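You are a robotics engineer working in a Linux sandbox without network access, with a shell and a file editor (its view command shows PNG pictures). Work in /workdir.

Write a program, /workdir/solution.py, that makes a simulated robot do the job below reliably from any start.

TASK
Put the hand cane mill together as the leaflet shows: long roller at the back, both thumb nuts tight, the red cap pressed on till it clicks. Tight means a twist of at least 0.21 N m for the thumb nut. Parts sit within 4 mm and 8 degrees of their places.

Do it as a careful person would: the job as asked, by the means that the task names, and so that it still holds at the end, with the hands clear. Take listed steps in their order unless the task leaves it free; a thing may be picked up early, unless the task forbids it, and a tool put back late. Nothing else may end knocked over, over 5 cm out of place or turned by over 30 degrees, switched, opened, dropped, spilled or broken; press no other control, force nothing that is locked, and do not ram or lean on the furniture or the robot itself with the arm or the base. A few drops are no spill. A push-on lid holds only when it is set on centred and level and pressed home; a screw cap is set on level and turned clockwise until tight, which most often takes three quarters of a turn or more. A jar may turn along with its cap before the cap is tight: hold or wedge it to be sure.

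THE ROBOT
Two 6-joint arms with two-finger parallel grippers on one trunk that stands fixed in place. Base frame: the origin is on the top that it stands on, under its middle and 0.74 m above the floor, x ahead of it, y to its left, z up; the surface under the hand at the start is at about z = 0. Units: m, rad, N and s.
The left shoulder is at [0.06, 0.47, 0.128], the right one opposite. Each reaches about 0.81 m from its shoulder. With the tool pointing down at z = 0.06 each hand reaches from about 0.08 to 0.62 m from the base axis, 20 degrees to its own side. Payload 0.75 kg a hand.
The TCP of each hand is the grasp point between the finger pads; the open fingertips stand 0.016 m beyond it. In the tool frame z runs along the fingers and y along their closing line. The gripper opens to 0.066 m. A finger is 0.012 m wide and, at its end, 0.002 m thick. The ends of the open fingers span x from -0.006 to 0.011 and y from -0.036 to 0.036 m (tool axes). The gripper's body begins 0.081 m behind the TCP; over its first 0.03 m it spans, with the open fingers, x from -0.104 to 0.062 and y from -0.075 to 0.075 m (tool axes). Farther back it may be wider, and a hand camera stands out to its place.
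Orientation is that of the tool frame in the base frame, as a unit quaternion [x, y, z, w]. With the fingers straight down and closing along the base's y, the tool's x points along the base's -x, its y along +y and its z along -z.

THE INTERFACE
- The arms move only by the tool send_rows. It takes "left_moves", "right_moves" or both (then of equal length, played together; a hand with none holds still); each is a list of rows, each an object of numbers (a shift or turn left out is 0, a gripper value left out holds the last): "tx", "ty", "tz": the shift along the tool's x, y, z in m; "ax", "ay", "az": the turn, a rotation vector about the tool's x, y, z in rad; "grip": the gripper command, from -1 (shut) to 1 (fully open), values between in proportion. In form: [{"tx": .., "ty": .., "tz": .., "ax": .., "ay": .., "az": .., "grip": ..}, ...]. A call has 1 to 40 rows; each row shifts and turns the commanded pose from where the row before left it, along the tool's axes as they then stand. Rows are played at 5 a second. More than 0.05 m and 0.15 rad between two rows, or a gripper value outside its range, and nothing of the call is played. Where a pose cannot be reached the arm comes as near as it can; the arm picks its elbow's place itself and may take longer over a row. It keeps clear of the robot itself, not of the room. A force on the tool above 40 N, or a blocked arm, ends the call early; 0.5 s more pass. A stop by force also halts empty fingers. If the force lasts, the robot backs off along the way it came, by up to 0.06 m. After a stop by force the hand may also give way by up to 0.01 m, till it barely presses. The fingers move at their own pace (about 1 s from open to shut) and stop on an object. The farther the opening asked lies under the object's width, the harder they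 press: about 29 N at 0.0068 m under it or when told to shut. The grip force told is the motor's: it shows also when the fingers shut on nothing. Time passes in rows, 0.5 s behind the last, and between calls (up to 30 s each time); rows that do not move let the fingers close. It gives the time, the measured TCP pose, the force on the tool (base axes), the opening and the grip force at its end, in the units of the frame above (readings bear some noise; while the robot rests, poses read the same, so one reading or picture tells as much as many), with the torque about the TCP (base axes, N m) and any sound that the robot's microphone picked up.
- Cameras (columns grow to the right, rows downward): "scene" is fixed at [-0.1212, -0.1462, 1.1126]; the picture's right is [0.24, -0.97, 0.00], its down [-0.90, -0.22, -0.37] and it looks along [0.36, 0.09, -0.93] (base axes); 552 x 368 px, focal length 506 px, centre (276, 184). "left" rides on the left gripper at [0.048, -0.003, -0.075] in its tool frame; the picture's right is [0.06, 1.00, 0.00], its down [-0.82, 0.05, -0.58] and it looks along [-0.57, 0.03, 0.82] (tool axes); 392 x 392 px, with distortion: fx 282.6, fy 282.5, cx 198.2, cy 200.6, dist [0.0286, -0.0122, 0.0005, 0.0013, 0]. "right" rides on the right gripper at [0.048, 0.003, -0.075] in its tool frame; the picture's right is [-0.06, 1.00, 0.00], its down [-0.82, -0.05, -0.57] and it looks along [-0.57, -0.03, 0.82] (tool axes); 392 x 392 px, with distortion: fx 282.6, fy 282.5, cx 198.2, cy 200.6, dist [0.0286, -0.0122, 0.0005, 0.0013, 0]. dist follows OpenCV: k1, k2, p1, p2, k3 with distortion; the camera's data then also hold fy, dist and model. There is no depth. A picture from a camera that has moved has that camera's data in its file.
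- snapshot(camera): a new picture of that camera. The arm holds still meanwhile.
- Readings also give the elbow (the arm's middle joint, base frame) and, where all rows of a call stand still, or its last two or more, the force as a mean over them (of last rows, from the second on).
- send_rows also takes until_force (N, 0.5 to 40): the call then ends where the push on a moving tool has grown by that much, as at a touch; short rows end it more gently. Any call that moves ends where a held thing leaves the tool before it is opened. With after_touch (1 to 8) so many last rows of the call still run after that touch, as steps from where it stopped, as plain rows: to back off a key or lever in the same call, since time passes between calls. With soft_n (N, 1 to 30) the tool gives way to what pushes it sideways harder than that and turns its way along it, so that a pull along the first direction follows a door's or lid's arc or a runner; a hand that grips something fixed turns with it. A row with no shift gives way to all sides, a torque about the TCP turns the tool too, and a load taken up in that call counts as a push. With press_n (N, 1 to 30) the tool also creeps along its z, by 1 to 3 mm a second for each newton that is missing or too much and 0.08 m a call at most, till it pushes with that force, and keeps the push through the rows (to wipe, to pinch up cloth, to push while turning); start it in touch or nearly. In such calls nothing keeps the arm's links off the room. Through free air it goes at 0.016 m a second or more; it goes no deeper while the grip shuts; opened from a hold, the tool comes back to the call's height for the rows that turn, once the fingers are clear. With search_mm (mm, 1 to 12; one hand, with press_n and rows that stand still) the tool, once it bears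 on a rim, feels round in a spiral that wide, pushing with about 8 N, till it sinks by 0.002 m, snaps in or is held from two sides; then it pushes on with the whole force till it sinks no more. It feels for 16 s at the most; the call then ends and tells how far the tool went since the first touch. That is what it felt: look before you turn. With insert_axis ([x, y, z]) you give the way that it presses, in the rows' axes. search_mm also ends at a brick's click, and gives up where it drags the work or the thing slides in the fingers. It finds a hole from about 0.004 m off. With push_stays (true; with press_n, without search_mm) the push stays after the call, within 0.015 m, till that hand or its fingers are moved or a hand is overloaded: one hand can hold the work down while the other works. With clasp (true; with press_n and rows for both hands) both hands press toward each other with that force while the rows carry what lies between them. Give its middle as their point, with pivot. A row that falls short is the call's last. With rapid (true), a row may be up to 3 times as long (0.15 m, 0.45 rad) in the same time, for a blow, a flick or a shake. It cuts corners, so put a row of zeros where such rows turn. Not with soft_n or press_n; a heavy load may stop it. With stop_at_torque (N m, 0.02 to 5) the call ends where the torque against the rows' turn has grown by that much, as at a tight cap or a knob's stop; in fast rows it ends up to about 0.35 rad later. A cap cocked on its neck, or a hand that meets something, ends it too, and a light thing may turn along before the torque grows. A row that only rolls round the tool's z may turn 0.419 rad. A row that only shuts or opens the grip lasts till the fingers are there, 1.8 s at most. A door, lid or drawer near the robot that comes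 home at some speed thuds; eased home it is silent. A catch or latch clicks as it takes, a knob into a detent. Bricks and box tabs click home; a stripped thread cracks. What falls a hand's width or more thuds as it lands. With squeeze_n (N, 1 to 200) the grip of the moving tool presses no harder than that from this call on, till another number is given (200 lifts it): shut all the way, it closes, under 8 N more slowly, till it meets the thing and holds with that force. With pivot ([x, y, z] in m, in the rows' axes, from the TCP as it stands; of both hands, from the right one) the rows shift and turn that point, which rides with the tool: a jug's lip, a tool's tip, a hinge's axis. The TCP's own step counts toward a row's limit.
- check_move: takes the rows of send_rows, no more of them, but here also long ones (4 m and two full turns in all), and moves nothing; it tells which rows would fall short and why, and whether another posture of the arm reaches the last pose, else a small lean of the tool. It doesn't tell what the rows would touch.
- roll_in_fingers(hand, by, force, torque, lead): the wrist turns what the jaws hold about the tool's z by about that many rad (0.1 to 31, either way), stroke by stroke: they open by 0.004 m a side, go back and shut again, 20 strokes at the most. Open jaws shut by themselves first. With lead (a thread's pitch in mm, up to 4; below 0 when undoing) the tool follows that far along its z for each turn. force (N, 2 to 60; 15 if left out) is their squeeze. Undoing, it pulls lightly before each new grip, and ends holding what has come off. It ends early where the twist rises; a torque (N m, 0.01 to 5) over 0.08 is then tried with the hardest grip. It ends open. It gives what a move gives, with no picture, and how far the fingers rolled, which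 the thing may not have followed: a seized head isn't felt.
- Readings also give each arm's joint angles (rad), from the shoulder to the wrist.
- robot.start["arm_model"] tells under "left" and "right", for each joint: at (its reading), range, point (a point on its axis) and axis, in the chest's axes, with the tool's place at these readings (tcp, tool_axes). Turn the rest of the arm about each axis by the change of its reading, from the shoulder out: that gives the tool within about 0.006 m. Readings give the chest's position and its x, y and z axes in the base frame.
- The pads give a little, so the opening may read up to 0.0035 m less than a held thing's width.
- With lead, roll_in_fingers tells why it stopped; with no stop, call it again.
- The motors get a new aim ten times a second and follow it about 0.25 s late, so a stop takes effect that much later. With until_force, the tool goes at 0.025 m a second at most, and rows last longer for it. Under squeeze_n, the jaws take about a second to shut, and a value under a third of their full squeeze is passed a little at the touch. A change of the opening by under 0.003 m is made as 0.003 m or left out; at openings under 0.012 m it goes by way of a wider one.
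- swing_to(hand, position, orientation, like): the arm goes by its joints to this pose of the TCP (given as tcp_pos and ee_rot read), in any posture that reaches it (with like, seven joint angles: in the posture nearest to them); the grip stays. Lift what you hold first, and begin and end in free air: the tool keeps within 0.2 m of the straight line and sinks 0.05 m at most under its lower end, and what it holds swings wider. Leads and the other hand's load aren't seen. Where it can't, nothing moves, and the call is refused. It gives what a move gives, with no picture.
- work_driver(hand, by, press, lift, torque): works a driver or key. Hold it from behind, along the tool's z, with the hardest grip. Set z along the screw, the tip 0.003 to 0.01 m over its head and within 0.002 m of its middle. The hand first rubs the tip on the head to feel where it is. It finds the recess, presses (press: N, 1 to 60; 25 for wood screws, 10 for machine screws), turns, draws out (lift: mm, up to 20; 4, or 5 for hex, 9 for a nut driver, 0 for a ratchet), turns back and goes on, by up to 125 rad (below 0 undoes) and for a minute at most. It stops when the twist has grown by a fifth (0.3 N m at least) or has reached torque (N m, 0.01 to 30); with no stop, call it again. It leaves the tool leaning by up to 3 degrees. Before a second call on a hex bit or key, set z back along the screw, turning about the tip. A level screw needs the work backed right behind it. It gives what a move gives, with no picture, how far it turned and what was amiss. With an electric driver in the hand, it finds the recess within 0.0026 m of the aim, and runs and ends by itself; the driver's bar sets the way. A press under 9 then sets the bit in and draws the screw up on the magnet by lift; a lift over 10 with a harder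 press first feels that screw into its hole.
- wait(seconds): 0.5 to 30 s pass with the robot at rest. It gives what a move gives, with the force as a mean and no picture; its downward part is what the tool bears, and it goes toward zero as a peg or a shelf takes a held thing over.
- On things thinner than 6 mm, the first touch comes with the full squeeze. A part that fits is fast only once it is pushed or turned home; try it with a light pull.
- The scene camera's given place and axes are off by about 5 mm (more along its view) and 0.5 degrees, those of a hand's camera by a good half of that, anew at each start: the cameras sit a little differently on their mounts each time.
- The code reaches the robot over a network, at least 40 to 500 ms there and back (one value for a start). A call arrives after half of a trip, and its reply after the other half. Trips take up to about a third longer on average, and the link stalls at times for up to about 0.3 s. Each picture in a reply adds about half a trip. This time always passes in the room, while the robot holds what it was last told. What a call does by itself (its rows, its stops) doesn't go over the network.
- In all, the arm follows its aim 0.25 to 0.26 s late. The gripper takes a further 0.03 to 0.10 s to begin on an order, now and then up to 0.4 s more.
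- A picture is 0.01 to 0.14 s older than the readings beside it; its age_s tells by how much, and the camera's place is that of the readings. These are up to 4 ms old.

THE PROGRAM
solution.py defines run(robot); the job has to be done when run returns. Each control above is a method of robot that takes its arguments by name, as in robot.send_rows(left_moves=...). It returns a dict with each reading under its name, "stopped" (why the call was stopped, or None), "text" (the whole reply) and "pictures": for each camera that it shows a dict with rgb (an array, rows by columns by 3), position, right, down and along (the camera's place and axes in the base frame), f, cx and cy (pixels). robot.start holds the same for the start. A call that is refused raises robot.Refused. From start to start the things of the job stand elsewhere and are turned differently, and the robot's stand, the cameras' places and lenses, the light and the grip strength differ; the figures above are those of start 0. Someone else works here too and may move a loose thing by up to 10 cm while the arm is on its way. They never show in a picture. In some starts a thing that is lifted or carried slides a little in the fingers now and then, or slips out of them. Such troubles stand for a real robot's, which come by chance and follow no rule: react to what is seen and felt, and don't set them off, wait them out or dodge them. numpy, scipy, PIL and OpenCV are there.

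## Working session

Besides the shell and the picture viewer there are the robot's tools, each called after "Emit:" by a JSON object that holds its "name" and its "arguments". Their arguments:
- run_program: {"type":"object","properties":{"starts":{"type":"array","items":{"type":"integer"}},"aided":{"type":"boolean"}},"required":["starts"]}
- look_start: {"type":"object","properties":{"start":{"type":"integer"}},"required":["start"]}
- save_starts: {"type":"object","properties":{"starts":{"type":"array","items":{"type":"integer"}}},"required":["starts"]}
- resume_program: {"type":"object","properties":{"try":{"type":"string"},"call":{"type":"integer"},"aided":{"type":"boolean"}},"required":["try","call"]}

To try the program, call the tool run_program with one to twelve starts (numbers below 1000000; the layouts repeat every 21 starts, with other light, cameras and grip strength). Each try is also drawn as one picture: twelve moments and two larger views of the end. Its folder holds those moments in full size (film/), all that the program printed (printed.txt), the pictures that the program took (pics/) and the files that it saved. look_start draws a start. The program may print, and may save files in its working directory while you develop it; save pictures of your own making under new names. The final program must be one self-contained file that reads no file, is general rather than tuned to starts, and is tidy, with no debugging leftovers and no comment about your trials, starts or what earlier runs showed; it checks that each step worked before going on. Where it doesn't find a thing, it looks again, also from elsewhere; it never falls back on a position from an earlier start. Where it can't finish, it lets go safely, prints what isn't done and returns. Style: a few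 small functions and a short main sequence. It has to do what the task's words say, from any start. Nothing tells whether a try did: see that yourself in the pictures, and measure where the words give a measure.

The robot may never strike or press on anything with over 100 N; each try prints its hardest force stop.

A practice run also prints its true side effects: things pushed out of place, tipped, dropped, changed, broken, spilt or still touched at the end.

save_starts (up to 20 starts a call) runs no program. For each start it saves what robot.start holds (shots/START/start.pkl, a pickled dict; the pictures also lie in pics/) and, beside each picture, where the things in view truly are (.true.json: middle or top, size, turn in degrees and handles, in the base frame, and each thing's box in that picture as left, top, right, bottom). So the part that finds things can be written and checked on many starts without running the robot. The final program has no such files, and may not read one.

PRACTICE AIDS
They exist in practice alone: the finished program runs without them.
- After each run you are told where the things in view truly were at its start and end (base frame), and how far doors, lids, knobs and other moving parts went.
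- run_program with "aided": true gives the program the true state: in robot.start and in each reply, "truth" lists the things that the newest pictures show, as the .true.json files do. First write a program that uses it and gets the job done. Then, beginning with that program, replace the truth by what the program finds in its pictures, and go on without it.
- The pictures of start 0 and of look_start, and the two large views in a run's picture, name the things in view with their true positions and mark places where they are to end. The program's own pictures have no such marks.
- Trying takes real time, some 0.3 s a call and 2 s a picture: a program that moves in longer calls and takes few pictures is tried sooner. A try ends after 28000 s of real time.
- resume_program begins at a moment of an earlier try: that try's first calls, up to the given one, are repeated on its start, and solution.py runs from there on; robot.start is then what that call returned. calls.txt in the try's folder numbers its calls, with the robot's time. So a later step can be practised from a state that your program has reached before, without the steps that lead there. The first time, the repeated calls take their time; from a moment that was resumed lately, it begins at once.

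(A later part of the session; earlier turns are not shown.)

```bash
cd /workdir && wc -l src/*.py dev/*.py && cat src/a_geometry.py src/b_shapes.py src/c_parts.py
```

```text
    75 src/a_geometry.py
   156 src/b_shapes.py
    74 src/c_parts.py
   159 src/d_vision.py
   171 src/e_arm.py
   149 src/f_bench.py
   149 src/g_finding.py
    60 src/i_plan.py
   168 src/j_hands.py
    13 dev/an1.py
    23 dev/an10.py
    17 dev/an11.py
    14 dev/an12.py
    10 dev/an13.py
    19 dev/an14.py
    23 dev/an15.py
    26 dev/an2.py
    37 dev/an20.py
    11 dev/an21.py
    24 dev/an22.py
    17 dev/an23.py
    31 dev/an3.py
    23 dev/an4.py
    15 dev/an5.py
    34 dev/an6.py
    21 dev/an7.py
    30 dev/an8.py
    45 dev/an9.py
    47 dev/base.py
    43 dev/dims.py
    34 dev/exp_nut.py
    41 dev/footcal.py
    17 dev/footcal2.py
    16 dev/footcal3.py
    32 dev/kin.py
    21 dev/lay.py
    81 dev/lib.py
    23 dev/m1.py
    26 dev/m2.py
    22 dev/m3.py
    34 dev/meas.py
    15 dev/mont.py
    21 dev/plantest.py
    16 dev/plot.py
    48 dev/proto.py
    38 dev/proto2.py
    13 dev/studs.py
    19 dev/sv.py
    14 dev/t1.py
     8 dev/t10.py
    16 dev/t11.py
     9 dev/t12.py
    18 dev/t13.py
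    23 dev/t14.py
    35 dev/t2.py
    22 dev/t3.py
    18 dev/t4.py
    18 dev/t5.py
    16 dev/t6.py
    16 dev/t7.py
    39 dev/t8.py
    31 dev/t9.py
   250 dev/vis.py
  2734 total
"""Puts the hand cane mill together. Lengths are in mm, angles in rad, poses are 4 x 4 matrices."""
import copy
import itertools
from collections import namedtuple
from contextlib import suppress
from functools import cached_property, lru_cache

import cv2
import numpy as np
from scipy.optimize import least_squares, linear_sum_assignment
from scipy.spatial import ConvexHull
from scipy.spatial.transform import Rotation

DEG = np.pi / 180
inv, norm = np.linalg.inv, np.linalg.norm


class Trouble(Exception):
    """A step did not go as planned."""


# ---------------------------------------------------------------- poses

def frame(shift=(0, 0, 0), turn=(0, 0, 0)):
    pose = np.eye(4)
    pose[:3, :3] = cv2.Rodrigues(np.array(turn, float))[0]
    pose[:3, 3] = shift
    return pose


def spin(angle, at=(0, 0, 0)):
    return frame(at, (0, 0, angle))


def above(pose, height):
    return frame((0, 0, height)) @ pose


def apply(pose, points):
    return np.asarray(points) @ pose[:3, :3].T + pose[:3, 3]


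def nudge(step):
    return frame(step[:3], step[3:])


def gap(a, b):
    """The shift and turn, in a's axes, that lead from pose a to pose b."""
    step = inv(a) @ b
    return np.r_[step[:3, 3], Rotation.from_matrix(step[:3, :3]).as_rotvec()]


def wrap(angle, period=2 * np.pi):
    return (angle + period / 2) % period - period / 2


def yaw_of(pose):
    return np.arctan2(pose[1, 0] - pose[0, 1], pose[0, 0] + pose[1, 1])


def tilt_of(pose):
    return np.arccos(np.clip(pose[2, 2], -1, 1))


def length(vectors):
    return np.sqrt(np.einsum('...i,...i', vectors, vectors))


def unit(vectors):
    return vectors / (length(vectors)[..., None] + 1e-12)


def tool_axes(heading, lean):
    """Fingers down, leaning toward the heading, closing across it; the camera is on the rear side."""
    return spin(heading) @ frame(turn=(0, np.pi - lean, 0))


# ---------------------------------------------------------------- shapes

ANY, DARK, LIGHT, GREEN, BRASS, RED, UNSEEN = range(7)
COLOUR_STEPS = np.array([[0, 0, 0], [-.58, -.58, -.58], [.58, .58, .58], [-1, 1.2, -.2], [.8, .4, -1.2],
                         [1.2, -.8, -.4]], np.float32)


def bounds(points):
    middle = (points.min(0) + points.max(0)) / 2
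    return middle, norm(points - middle, axis=1).max()


class Solid:
    """A convex body. Its cue tells how its colour differs from what lies behind it."""

    def __init__(self, points, cue=ANY):
        self.points, self.cue = np.array(points, float), cue
        hull = ConvexHull(self.points)
        self.planes = np.unique(hull.equations.round(5), axis=0)
        faces, edges = hull.equations[:, :3], []
        for i, k in itertools.product(range(len(faces)), range(3)):
            j = hull.neighbors[i, k]
            if j > i and faces[i] @ faces[j] < 0.9999:
                a, b = self.points[np.delete(hull.simplices[i], k)]
                forward = np.cross(faces[i], faces[j]) @ (b - a) > 0
                edges.append([a, b, faces[i], faces[j]] if forward else [b, a, faces[i], faces[j]])
        self.edges = np.array(edges)
        self.middle, self.radius = bounds(self.points)

    def moved(self, pose):
        twin = copy.copy(self)
        twin.points, twin.middle, twin.planes = apply(pose, self.points), apply(pose, self.middle), self.planes @ inv(pose)
        twin.edges = self.edges @ pose[:3, :3].T + np.outer([1, 1, 0, 0], pose[:3, 3])
        return twin

    def contour(self, eye):
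        """The edges that bound the body as seen from the eye, all running the same way round."""
        front = ((eye - self.edges[:, :1]) * self.edges[:, 2:]).sum(2) > 0
        return np.concatenate([self.edges[front[:, 0] & ~front[:, 1], :2],
                               self.edges[front[:, 1] & ~front[:, 0], 1::-1]])

    def hides(self, eye, points, pad):
        rate = (points - eye) @ self.planes[:, :3].T + 1e-9
        cross = (pad - self.planes @ np.r_[eye, 1]) / rate
        return np.where(rate < 0, cross, 0).max(1).clip(0) < np.where(rate > 0, cross, 1).min(1).clip(None, 1)

    def distance(self, points):
        return (points @ self.planes[:, :3].T + self.planes[:, 3]).max(1)


class Shape:
    """Solids, with marks on them (closed lines such as the mouths of holes) and skins that only give contours."""

    def __init__(self, *solids, marks=(), skins=()):
        self.solids, self.marks, self.skins = solids, marks, skins
        self.drawn = [solid for solid in (*solids, *skins) if solid.cue != UNSEEN]
        self.points = np.vstack([solid.points for solid in solids])
        self.middle, self.radius = bounds(self.points)
        self.height, self.core = self.points[:, 2].max(), max(solids, key=lambda solid: solid.radius).middle

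    @cached_property
    def cloud(self):
        """Points along all edges, a few millimetres apart."""
        points = np.vstack([np.linspace(a, b, int(norm(b - a) / 4) + 2)
                            for solid in self.solids for a, b in solid.edges[:, :2]])
        return points[np.unique(np.round(points / 3), axis=0, return_index=True)[1]]

    def hides(self, eye, points, pad):
        hidden, rays = np.zeros(len(points), bool), unit(points - eye)
        for solid in self.solids:
            ahead = solid.middle - eye
            near = ~hidden & (ahead @ ahead - (rays @ ahead) ** 2 < (solid.radius + 1) ** 2)
            if near.any():
                hidden[near] = solid.hides(eye, points[near], pad)
        return hidden

    def distance(self, points):
        return np.min([solid.distance(points) for solid in self.solids], 0)

    def outline(self, eye, step):
        """Points on the edges that show from the eye, with their directions and cues."""
        lines = [(solid.contour(eye), solid.cue) for solid in self.drawn]
        solid_count = sum(len(ends) for ends, _ in lines)
        lines += [(np.stack([loop, np.roll(loop, -1, 0)], 1), cue) for loop, cue in self.marks]
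        ends = np.concatenate([ends for ends, _ in lines])
        cues = np.concatenate([np.full(len(ends), cue) for ends, cue in lines])
        run = ends[:, 1] - ends[:, 0]
        reached = np.cumsum(norm(run, axis=1))
        marks = np.arange(step / 2, reached[-1], step)
        i = np.searchsorted(reached, marks)
        along = unit(run[i])
        points = ends[i, 1] - along * (reached[i] - marks)[:, None]
        beside = points + 0.2 * unit(np.cross(points - eye, along))
        inner = (i < solid_count) & self.hides(eye, 3 * beside - 2 * eye, 0)
        shown = ~self.hides(eye, np.where((i < solid_count)[:, None], beside, points), -0.1)
        return points[shown], along[shown], np.where(inner, ANY, cues[i])[shown]


def merged(parts):
    """One shape made of several, given as (shape, pose)."""
    return Shape(*[solid.moved(pose) for shape, pose in parts for solid in shape.solids],
                 marks=[(apply(pose, loop), cue) for shape, pose in parts for loop, cue in shape.marks],
                 skins=[skin.moved(pose) for shape, pose in parts for skin in shape.skins])


def circle(radius, z, x=0, y=0, sides=40):
    angles = np.arange(sides) * 2 * np.pi / sides
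    return np.c_[x + radius * np.cos(angles), y + radius * np.sin(angles), np.full(sides, z)]


def square(side, z):
    return np.array([[1, 1, 0], [-1, 1, 0], [-1, -1, 0], [1, -1, 0]]) * side / 2 + [0, 0, z]


def rod(*rings, at=(0, 0), cue=ANY):
    """A round body through rings given as (radius, height)."""
    return Solid(np.vstack([circle(radius, z, *at) for radius, z in rings]), cue)


def box(xs, ys, zs, cue=ANY):
    return Solid(list(itertools.product(xs, ys, zs)), cue)


FINGER = [(-1.7, 8.2, -0.06, 1.65, 16.1), (-14.8, 15.4, 3.6, 17.6, -20), (-26, 21, 6.6, 32, -50), (-16, 16, 9, 38, -81)]


def fingers(width, sections=FINGER):
    """Both fingers, from their cross-sections: the spans in x and y at each z."""
    return [Solid([(x, side * (width / 2 + y), z) for *spans, z in sections
                   for x, y in itertools.product(spans[:2], spans[2:])], DARK) for side in (-1, 1)]


HAND_BODY = (box((-30, 30), (-75, 75), (-108, -81)), box((30, 62), (-13, 13), (-100, -72)),
             box((-114, -30), (-23, 23), (-142, -98)), box((-42, 25), (-35, 35), (-235, -108)))
UPPER_ARM = Shape(box((-25, 30), (-35, 35), (130, 330)), box((-25, 90), (-45, 45), (265, 335)))
FOREARM = Shape(box((-28, 28), (-40, 40), (0, 320)))


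@lru_cache
def hand(width):
    return Shape(*fingers(width), *HAND_BODY)


def clearance(movers, obstacles):
    """The least distance between two sets of (shape, pose), up to 30; the table counts too."""
    least = 30
    for shape, pose in movers:
        corners, back = apply(pose, shape.points), inv(pose)
        least = min(least, corners[:, 2].min() + 8)
        for other, place in obstacles:
            if shape.distance(apply(back @ place, other.middle[None]))[0] < other.radius + least:
                least = min(least, shape.distance(apply(back @ place, other.cloud)).min(),
                            other.distance(apply(inv(place), corners)).min())
    return least


# ---------------------------------------------------------------- the mill's parts

FLOOR = 30
BEARINGS = [(0, 22.6), (-39.85, -0.45), (39.85, -0.45)]
STUDS = [(-105.3, 11.25), (105.3, 11.25)]
CUP_SEAT = (0, -33)
PLATE_Y = 11.4


def roller(top, *extra):
    return Shape(rod((6.5, 0), (7.5, 1), (7.5, 17)), rod((21.3, 17), (22, 17.7), (22, 73.7), (21.3, 74.4)),
                 rod((7.5, 74.4), (7.5, 86.5)), Solid(np.r_[square(9.9, 86.5), square(9.9, top - 1), square(8, top)]), *extra,
                 marks=[(circle(21.3, 74.4), ANY), (circle(21.3, 17), ANY)])


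def gear(top):
    flank = [(18, 2.7), (20.5, 2.6), (23, 2.1), (25.9, 0.8)]
    tooth = [(r, -w, 11.8) for r, w in flank] + [(r, w, 11.8) for r, w in flank[::-1]]
    teeth = np.vstack([apply(spin(k * 30 * DEG), tooth) for k in range(12)])
    blades = [box((18, 25.5), (-0.8, 0.8), (0, 11.8), UNSEEN).moved(spin(k * 30 * DEG)) for k in range(12)]
    return Shape(rod((18, 0), (18, 11.8), cue=UNSEEN), rod((13, 11.8), (13, top)), *blades,
                 marks=[(teeth, ANY), (square(10.5, top), DARK)])


SHAPES = {
    'foot': Shape(box((-134.9, 134.9), (-60.9, 60.9), (3.6, FLOOR), UNSEEN),
                  *[box((-134.9, 134.9), (y * 56.2, y * 60.9), (FLOOR, 35), UNSEEN) for y in (-1, 1)],
                  *[box((x * 130.2, x * 134.9), (-60.9, 60.9), (FLOOR, 35), UNSEEN) for x in (-1, 1)],
                  *[rod((3.9, FLOOR), (3.9, 120), (2.9, 121), at=stud) for stud in STUDS],
                  skins=[box((-134.9, 134.9), (-60.9, 60.9), (3.6, 35), GREEN)],
                  marks=[(circle(11.3, FLOOR, *at), DARK) for at in BEARINGS]
                  + [(circle(17.2, FLOOR, *CUP_SEAT), DARK)]),
    'bush': Shape(rod((10.2, 0), (11, .8), (11, 13.5), cue=BRASS), rod((16, 13.5), (16, 21.9), (15.4, 22.5), cue=BRASS),
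                  marks=[(circle(8.6, 22.5), ANY)]),
    'cup': Shape(rod((14, 0), (16, 2), (16, 29.3), (15.3, 30)), marks=[(circle(12.9, 30), DARK)]),
    'short roller': roller(104),
    'long roller': roller(128.5, rod((3.4, 128.5), (3.4, 137), (1.8, 139.3))),
    'spacer': Shape(rod((11, 0), (11, 69), cue=LIGHT), marks=[(circle(5, 69), DARK)]),
    'plate': Shape(box((-123, 123), (-27, 27), (0, 8), GREEN),
                   marks=[(circle(8.1, 8, x, y - PLATE_Y), ANY) for x, y in BEARINGS]
                   + [(circle(4.5, 8, x, y - PLATE_Y), ANY) for x, y in STUDS]),
    'nut': Shape(rod((11, 0), (11, 6), cue=DARK), rod((15.9, 6), (15.9, 16), cue=DARK),
                 marks=[(circle(4, 16), DARK), (circle(15.8, 16), DARK)]),
    'gear': gear(15),
    'drive gear': gear(24),
    'crank': Shape(rod((14, 0), (14, 16), cue=GREEN), box((0, 86), (-7.5, 7.5), (0, 6.5), GREEN),
                   rod((7.3, 6.5), (10.8, 14), (10.8, 58), (7.9, 63), at=(76.5, 0), cue=BRASS),
                   marks=[(square(10.4, 16), DARK)]),
    'cap': Shape(rod((10, 0), (10, 14), (7.5, 17), cue=RED)),
    'rack': Shape(box((-118, 118), (-29, 29), (0, 19), BRASS), marks=[(circle(8.6, 19, x), DARK) for x in (-82, 0, 82)]),
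    'leaflet': Shape(Solid([(x, y, z) for x, z in ((0, 0), (140, 275), (170, 0)) for y in (-210, 210)], UNSEEN),
                     marks=[(np.array([(-1, 210, 0), (-1, -210, 0), (139, -210, 275), (139, 210, 275)]), LIGHT)]),
    'wall': Shape(box((0, 100), (-800, 800), (0, 600))),
    'unexplored': Shape(box((-100, 800), (-800, 800), (0, 135))),
}

# How a part is held: its width there, how far down the fingertips go, the degrees between its flats (0 if round).
Hold = namedtuple('Hold', 'width tips flats')
HOLDS = {'cup': Hold(32, 19, 0), 'bush': Hold(32, 16, 0), 'short roller': Hold(10, 90, 90), 'long roller': Hold(10, 108, 90),
         'spacer': Hold(22, 48, 0), 'plate': Hold(54, 1, 180), 'nut': Hold(32, 6, 0), 'gear': Hold(52, 2.5, 30),
         'drive gear': Hold(26, 14.5, 0), 'crank': Hold(28, 7, 0), 'cap': Hold(20, 4, 0)}

# How a thing is found: how many there are, its tint, the heights that it may stand at, and its turns in degrees.
Kind = namedtuple('Kind', 'count tint heights turns')
ROUND, ANY_TURN = [0], np.arange(0, 360, 7.5)
KINDS = {'leaflet': Kind(1, None, [0], range(-30, 31, 4)), 'foot': Kind(1, GREEN, [0], ANY_TURN),
         'plate': Kind(1, GREEN, [14], ANY_TURN), 'rack': Kind(1, BRASS, [0], ANY_TURN[:24]),
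         'crank': Kind(1, GREEN, [0], ANY_TURN), 'drive gear': Kind(1, BRASS, [0], [0, 10, 20]),
         'bush': Kind(3, BRASS, [0], ROUND), 'cap': Kind(1, RED, [0], ROUND), 'nut': Kind(2, ANY, [0], ROUND),
         'gear': Kind(2, ANY, [0], [0, 10, 20]), 'cup': Kind(1, ANY, [0], ROUND), 'spacer': Kind(2, ANY, [0], ROUND),
         'long roller': Kind(1, ANY, [0, 7], [0, 45]), 'short roller': Kind(2, ANY, [0, 7], [0, 45])}
MAY_LIE = 'spacer', 'long roller', 'short roller'
```

```bash
cd /workdir && cat src/d_vision.py src/g_finding.py
```

```text
# ---------------------------------------------------------------- fitting shapes to pictures

FAINT = 0.06
Fit = namedtuple('Fit', 'pose quality count')


def camera_pose(picture):
    axes = np.array([picture['right'], picture['down'], picture['along']]).T
    return frame(np.array(picture['position']) * 1000, Rotation.from_matrix(axes).as_rotvec())


class View:
    """A picture, the pose of its camera, and the robot's parts, as (shape, pose), that may hide things in it."""

    def __init__(self, picture, camera, screens=()):
        self.image = picture['rgb'].astype(np.float32) / 255
        self.size = np.array(self.image.shape[1::-1])
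        self.focal = np.array([picture['f'], picture.get('fy', picture['f'])])
        self.centre = np.array([picture['cx'], picture['cy']]) - 0.5
        self.dist = np.array(picture.get('dist', np.zeros(5)), float)
        self.camera, self.screens = camera, [(shape, inv(camera) @ pose) for shape, pose in screens]
        self.arm = self.angles = self.blur = self.field = None

    def pixels(self, points):
        local = apply(inv(self.camera), points)
        x, y = np.moveaxis(local[..., :2] / np.maximum(local[..., 2:], 1), -1, 0)
        r2, (k1, k2, p1, p2, _) = np.minimum(x * x + y * y, 1.5), self.dist
        gain = 1 + k1 * r2 + k2 * r2 * r2
        return np.stack([x * gain + 2 * p1 * x * y + p2 * (r2 + 2 * x * x),
                         y * gain + 2 * p2 * x * y + p1 * (r2 + 2 * y * y)], -1) * self.focal + self.centre

    def rays(self, pixels):
        flat = cv2.undistortPoints(((np.reshape(pixels, (-1, 1, 2)) - self.centre) / self.focal), np.eye(3), self.dist)
        return unit(np.c_[flat[:, 0], np.ones(len(flat))] @ self.camera[:3, :3].T)

    def frames(self, points):
        pixels = self.pixels(points)
        return ((pixels > 2) & (pixels < self.size - 3)).all(1) & (apply(inv(self.camera), points)[:, 2] > 20)

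    def sees(self, points, screens=()):
        eye, seen = self.camera[:3, 3], self.frames(points)
        for shape, pose in [*[(shape, self.camera @ pose) for shape, pose in self.screens], *screens]:
            back = inv(pose)
            seen[seen] = ~shape.hides(apply(back, eye), apply(back, points[seen] + 2 * unit(eye - points[seen])), 0.7)
        return seen

    def edges(self, shape, pose, screens=(), spacing=3):
        """The shape's visible edge points: places, inward directions, pixels, inward pixel normals, cues."""
        eye = self.camera[:3, 3]
        step = spacing * norm(apply(pose, shape.middle) - eye) / self.focal[0]
        points, along, cues = shape.outline(apply(inv(pose), eye), step)
        points, along = apply(pose, points), along @ pose[:3, :3].T
        seen = self.sees(points, screens)
        points, along, cues = points[seen], along[seen], cues[seen]
        pixels = self.pixels(points)
        normals = unit(self.pixels(points + 0.1 * along) - pixels)[:, ::-1] * [1, -1]
        return points, unit(np.cross(along, points - eye)), pixels, normals, cues

    def sample(self, pixels):
        pixels = pixels.astype(np.float32)
        return cv2.remap(self.image, pixels[..., 0], pixels[..., 1], cv2.INTER_LINEAR, borderMode=cv2.BORDER_REPLICATE)

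    def contrast(self, pixels, normals, cues, span):
        """The colour step of the right kind at each offset along the normals."""
        line = pixels[:, None] + np.arange(-span - 2, span + 3)[:, None] * normals[:, None]
        side = (normals[:, ::-1] * [1, -1])[:, None]
        colours = sum(self.sample(line + k * side) for k in (-1, 0, 1)) / 3
        steps = (colours[:, 2:] - colours[:, :-2]) / (colours.mean((1, 2)) + 0.1)[:, None, None]
        return np.where(cues[:, None] > 0, (steps * COLOUR_STEPS[cues][:, None]).sum(2).clip(0), norm(steps, axis=2))

    def directions(self, blur):
        """For each pixel and cue, the direction of the edge there as x and y; without a cue, its angle is doubled."""
        if blur != self.blur:
            soft = np.log(cv2.GaussianBlur(self.image, (0, 0), 0.8) + 0.06)
            steps = cv2.Sobel(soft, -1, 1, 0, scale=0.25) + 1j * cv2.Sobel(soft, -1, 0, 1, scale=0.25)
            signed = steps @ unit(COLOUR_STEPS[1:]).T
            layers = np.dstack([(steps ** 2).sum(2), signed * abs(signed)]) / (length(abs(steps)) ** 2 + FAINT ** 2)[..., None]
            layers = cv2.GaussianBlur(layers.astype(np.complex64).view(np.float32), (0, 0), blur)
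            self.blur, self.field = blur, (127 * layers).astype(np.int8).reshape(*layers.shape[:2], -1, 2)
        return self.field

    def support(self, pixels, normals, cues, blur):
        """Up to 1 where the picture has edges of the given kinds and directions; about 0 on chance ones."""
        x, y = np.moveaxis(np.clip(pixels + 0.5, 0, self.size - 1).astype(int), -1, 0)
        wanted = (normals @ [1, 1j]) ** np.where(cues > 0, 1, 2) / 127
        found = self.directions(blur)[y, x, cues]
        return found[..., 0] * wanted.real + found[..., 1] * wanted.imag

    @cached_property
    def tints(self):
        """For each pixel a bit for each tint that is near it; ANY's is for greys that differ from the table's."""
        soft = np.log(cv2.GaussianBlur(self.image, (0, 0), 1.3) + 0.03)
        light = soft.mean(2)
        hue = (soft - light[..., None]) @ COLOUR_STEPS.T
        table = np.log(cv2.medianBlur((self.image.mean(2) * 255).astype(np.uint8), 71) / 255 + 0.03)
        tints = np.where(hue.max(2) > 0.45, hue.argmax(2), np.where(abs(light - table) > 0.14, ANY, UNSEEN))
        return sum(cv2.morphologyEx(np.uint8(tints == tint), cv2.MORPH_CLOSE, np.ones((19, 19))) << tint
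                   for tint in (ANY, GREEN, BRASS, RED))

    def nearest_edges(self, pixels, normals, cues, span):
        """Offsets of the likeliest edges along the normals, and weights from 0 to 1."""
        contrast = self.contrast(pixels, normals, cues, span)
        a, b, c = contrast[:, :-2], contrast[:, 1:-1], contrast[:, 2:]
        offsets = np.arange(-span, span + 1) + np.clip(0.5 * (a - c) / np.minimum(a - 2 * b + c, -1e-6), -0.5, 0.5)
        strength = b * ((b >= a) & (b > c))
        best = np.arange(len(b)), (np.sqrt(strength) * np.exp(-0.8 * (offsets / span) ** 2)).argmax(1)
        return offsets[best], np.clip((strength[best] - 0.04) / 0.1, 0, 1)


def search(view, shape, pose, moves, count, screens=()):
    """The poses, among moves @ pose, at which the shape's outline meets the most edges."""
    points, _, _, normals, cues = view.edges(shape, pose, screens, 5)
    if len(points) < 8:
        return [pose]
    moved = points @ moves[:, :3, :3].transpose(0, 2, 1) + moves[:, None, :3, 3]
    scores = view.support(view.pixels(moved), normals, cues, 1).mean(1)
    return moves[np.argsort(-scores)[:count]] @ pose


def slide(view, shape, pose, span, screens=()):
    """Shifts the pose across the picture to where its outline meets the most edges."""
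    points, _, pixels, normals, cues = view.edges(shape, pose, screens, 4)
    if len(points) < 10:
        return pose
    reach = int(1.42 * span) + 1
    support = cv2.GaussianBlur(np.tanh(5 * view.contrast(pixels, normals, cues, reach)), (7, 1), 1)
    shifts = np.mgrid[-span:span + 1, -span:span + 1].reshape(2, -1).T
    columns = np.round(normals @ shifts.T).astype(int) + reach + 1
    score = np.take_along_axis(support, columns, 1).mean(0) - 0.03 * (norm(shifts, axis=1) / span) ** 2
    was, now = view.rays([pixels.mean(0), pixels.mean(0) + shifts[score.argmax()]])
    return frame((now - was) * norm(points.mean(0) - view.camera[:3, 3])) @ pose


def fit(views, shape, guess, sigma, about=None, start=None, spans=(5, 3, 2, 2), screens=()):
    """Fits a shape's edges to the views. The guess holds within sigma (three shifts and turns of frame about)."""
    about = frame(guess[:3, 3]) if about is None else about
    grip, pose = inv(guess) @ about, guess if start is None else start
    prior = np.diag(1 / np.array(sigma, float) ** 2)
    for span in spans:
        here, rows = pose @ grip, []
        for view in views:
            points, inward, pixels, normals, cues = view.edges(shape, pose, screens)
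            if len(points):
                offsets, weights = view.nearest_edges(pixels, normals, cues, span)
                gain = ((view.pixels(points + 0.1 * inward) - pixels) * normals).sum(1) / 0.1
                pull = gain[:, None] * inward @ here[:3, :3]
                rows.append(np.c_[pull, np.cross(apply(inv(here), points), pull), offsets, weights, 0.6 + 0.2 * abs(gain)])
        if sum(map(len, rows)) < 10:
            return Fit(pose, 0, 0)
        rows, step = np.vstack(rows), np.zeros(6)
        slopes, (offsets, weights, slack) = rows[:, :6], rows[:, 6:].T
        for scale in np.array([0.6, 0.35, 0.25, 0.25]) * span:
            trust = 0.25 * weights / (scale + (offsets - slopes @ step) ** 2 / scale) ** 2
            step = np.linalg.solve(slopes.T @ (trust[:, None] * slopes) + prior,
                                   slopes.T @ (trust * offsets) - prior @ gap(about, here))
        pose = here @ nudge(step) @ inv(grip)
    return Fit(pose, np.mean(weights * (abs(offsets - slopes @ step) < slack)), len(rows))


# ---------------------------------------------------------------- finding things in pictures

Candidate = namedtuple('Candidate', 'score thing')


def resting_poses(name):
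    """The ways in which a thing may rest with its core over the origin, in groups: standing, then lying."""
    shape, kind = SHAPES[name], KINDS[name]
    groups = [[spin(turn * DEG, (0, 0, z)) for turn in kind.turns for z in kind.heights]]
    if name in MAY_LIE:
        down = frame((0, 0, norm(shape.points[:, :2], axis=1).max()), (0, np.pi / 2, 0))
        groups.append([spin(turn * DEG) @ down for turn in ANY_TURN[:24 if name == 'spacer' else 48]])
    return [[frame(-apply(pose, shape.core) * [1, 1, 0]) @ pose for pose in group] for group in groups]


def likely_spots(views, tint, height, spacing, screens):
    """Places on the table over which most pictures show the given tint."""
    spots = np.mgrid[-40:700:spacing, -740:740:spacing, height:height + 1].reshape(3, -1).T
    votes = np.zeros(len(spots))
    for view in views if tint is not None else ():
        seen = np.flatnonzero(view.frames(spots))
        x, y = view.pixels(spots[seen]).round().astype(int).T
        tinted = view.tints[y, x] >> tint & 1
        votes[seen] += np.where(tinted, 1, -0.3)
    spots = spots[(votes > 0) | (tint is None)]
    for shape, pose in screens:
        spots = spots[shape.distance(apply(inv(pose), spots)) > 8]
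    return spots[sum(view.sees(spots, screens) for view in views) > 0] * [1, 1, 0]


def evidence(views, shape, pose, shifts, blur, screens):
    """For each shift of the pose, how far beyond chance the shape's outline meets edges in the views."""
    total, count = np.zeros(len(shifts)), 10
    for view in views:
        points, _, _, normals, cues = view.edges(shape, pose, screens, 5 * blur)
        total += view.support(view.pixels(points + shifts[:, None]), normals, cues, blur).sum(1)
        count += len(points)
    return total / np.sqrt(count)


def best_views(views, point, screens):
    """The nearest views that show a point."""
    views = [view for view in views if view.sees(point[None], screens)[0]]
    return sorted(views, key=lambda view: norm(view.camera[:3, 3] - point))[:4]


def candidates(views, name, rests, screens):
    """The places at which a thing resting in one of the given ways fits the views best."""
    shape, rough, found = SHAPES[name], [], []
    spacing = max(3, round(shape.radius / 21))
    blur, core = 1.2 if spacing == 3 else 2.8, apply(rests[0], shape.core)
    spots = likely_spots(views, KINDS[name].tint, core[2], spacing, screens)
    tiles = np.unique(spots // (24 * spacing), axis=0, return_inverse=True)[1].ravel()
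    for here in (spots[tiles == tile] for tile in set(tiles)):
        middle = here[length(here - here.mean(0)).argmin()]
        near = best_views(views, middle + core, screens)
        close = [(other, pose) for other, pose in screens if other.distance(apply(inv(pose), middle[None]))[0] < 200]
        for rest in rests:
            scores = evidence(near, shape, frame(middle) @ rest, here - middle, blur, close)
            rough.append((scores.max(), frame(here[scores.argmax()]) @ rest))
    for _, pose in sorted(rough, key=lambda entry: -entry[0]):
        if len(found) < KINDS[name].count + 6 and all(abs(gap(pose, other)) @ [1, 1, 1, 20, 20, 5] > 12 for other in found):
            found.append(pose)
    for pose in found:
        near = best_views(views, apply(pose, shape.core), screens)
        pose = fit(near, shape, pose, (2 * spacing, 2 * spacing, .1, .001, .001, .15), frame(apply(pose, shape.core)),
                   spans=(spacing + 1, 3, 2), screens=screens).pose
        yield Candidate(evidence(near, shape, pose, np.zeros((1, 3)), 1.2, screens)[0], Thing(name, pose))


def locate(bench, views, names):
    """Adds the missing things of the given names to the bench, where they explain the views best."""
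    wanted = [name for name in names for _ in range(bench.missing(name))]
    screens = [(thing.shape, thing.pose) for thing in bench.things if thing.name in KINDS] + FIXTURES
    found = sorted((candidate for name in dict.fromkeys(wanted) for rests in resting_poses(name)
                    for candidate in candidates(views, name, rests, screens)), key=lambda candidate: -candidate.score)
    places = []
    for candidate in found:
        place = next((place for place in places if norm(place[0].thing.middle[:2] - candidate.thing.middle[:2]) < 32), None)
        places.append([candidate]) if place is None else place.append(candidate)
    table = [[next((candidate for candidate in place if candidate.thing.name == name), Candidate(0, None)) for place in places]
             for name in wanted]
    scores = np.reshape([candidate.score for row in table for candidate in row], (len(wanted), len(places)))
    for row, column in zip(*linear_sum_assignment(scores, maximize=True)):
        log('FOUND', wanted[row], round(scores[row, column], 1), np.sort(scores[row])[::-1][:4], np.sort(scores[:, column])[::-1][:4])
        if scores[row, column] > 2:
            bench.things.append(table[row][column].thing)


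# ---------------------------------------------------------------- calibration

FOOT_POINTS = np.array([(x, y, FLOOR) for x in (-130, 0, 130) for y in (-58, 58)] + [(*stud, 120) for stud in STUDS])
READING_ERRORS = np.array([.04] * 6 + [2] * 3 + [.004] * 2)


def calibrate_camera(arm):
    """Finds where the camera sits on the hand, from the fingertips in its picture."""
    view = arm.look()
    view.screens = []
    tips = Shape(*fingers(arm.width, FINGER[:2]))
    found = fit([view], tips, arm.pose, [3, 3, 4, .004, .004, .004], view.camera, spans=(30, 15, 6, 3, 2, 2))
    arm.mount = inv(found.pose) @ view.camera


def sightings(bench, views, things, span):
    """Where points of the things show: numbers of view and thing, the point on the thing, and its direction in the view."""
    for (v, view), (t, thing) in itertools.product(enumerate(views), enumerate(things)):
        whole = thing is bench.foot
        points = FOOT_POINTS if whole else thing.shape.core[None]
        points = points[view.frames(apply(thing.pose, points))]
        if len(points):
            screens = [(other.shape, other.pose) for other in things if other is not thing]
            found = fit([view], thing.shape, thing.pose, (15, 15, 15, .05, .05, .08) if whole else (15, 15, .1, .001, .001, .1),
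                        start=slide(view, thing.shape, thing.pose, span, screens), screens=screens,
                        spans=(12, 8, 5, 3, 2, 2) if whole else (3, 2, 2))
            if found.quality > 0.5 and found.count > (150 if whole else 20):
                yield from ((v, t, point, unit(apply(inv(view.camera) @ found.pose, point))) for point in points)


def calibrate(bench, views, span):
    """Corrects both arms' readings and the places of the things so that all views agree."""
    things = [thing for thing in bench.things if thing.name in ('foot', *HOLDS)]
    seen = list(sightings(bench, views, things, span))
    if len(seen) < 12:
        raise Trouble('the foot does not show well enough')
    which_view, which_thing, points, rays = map(np.array, zip(*seen))

    def unpack(values):
        errors = dict(zip(bench.arms, values[:22].reshape(2, -1) * READING_ERRORS))
        poses = [spin(turn / 20, thing.middle + [20 * x, 20 * y, 0]) @ frame(-thing.middle) @ thing.pose
                 for thing, (x, y, turn) in zip(things, values[22:].reshape(-1, 3))]
        return errors, np.array([view.arm.camera(view.angles, errors[view.arm]) for view in views]), np.array(poses)

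    def misfit(values):
        _, cameras, poses = unpack(values)
        relative = inv(cameras)[which_view] @ poses[which_thing]
        expected = unit(np.einsum('nij,nj->ni', relative[:, :3, :3], points) + relative[:, :3, 3])
        return np.r_[(expected - rays)[:, :2].ravel() / 0.0015, values]

    errors, cameras, poses = unpack(least_squares(misfit, np.zeros(22 + 3 * len(things)), loss='soft_l1', ftol=1e-3).x)
    for arm in bench.arms:
        arm.correct(errors[arm])
    for view, camera in zip(views, cameras):
        view.camera = camera
    for thing, pose in zip(things, poses):
        thing.pose = pose
    log('CAL', len(seen), [(arm.zero / DEG, arm.shift) for arm in bench.arms])
```

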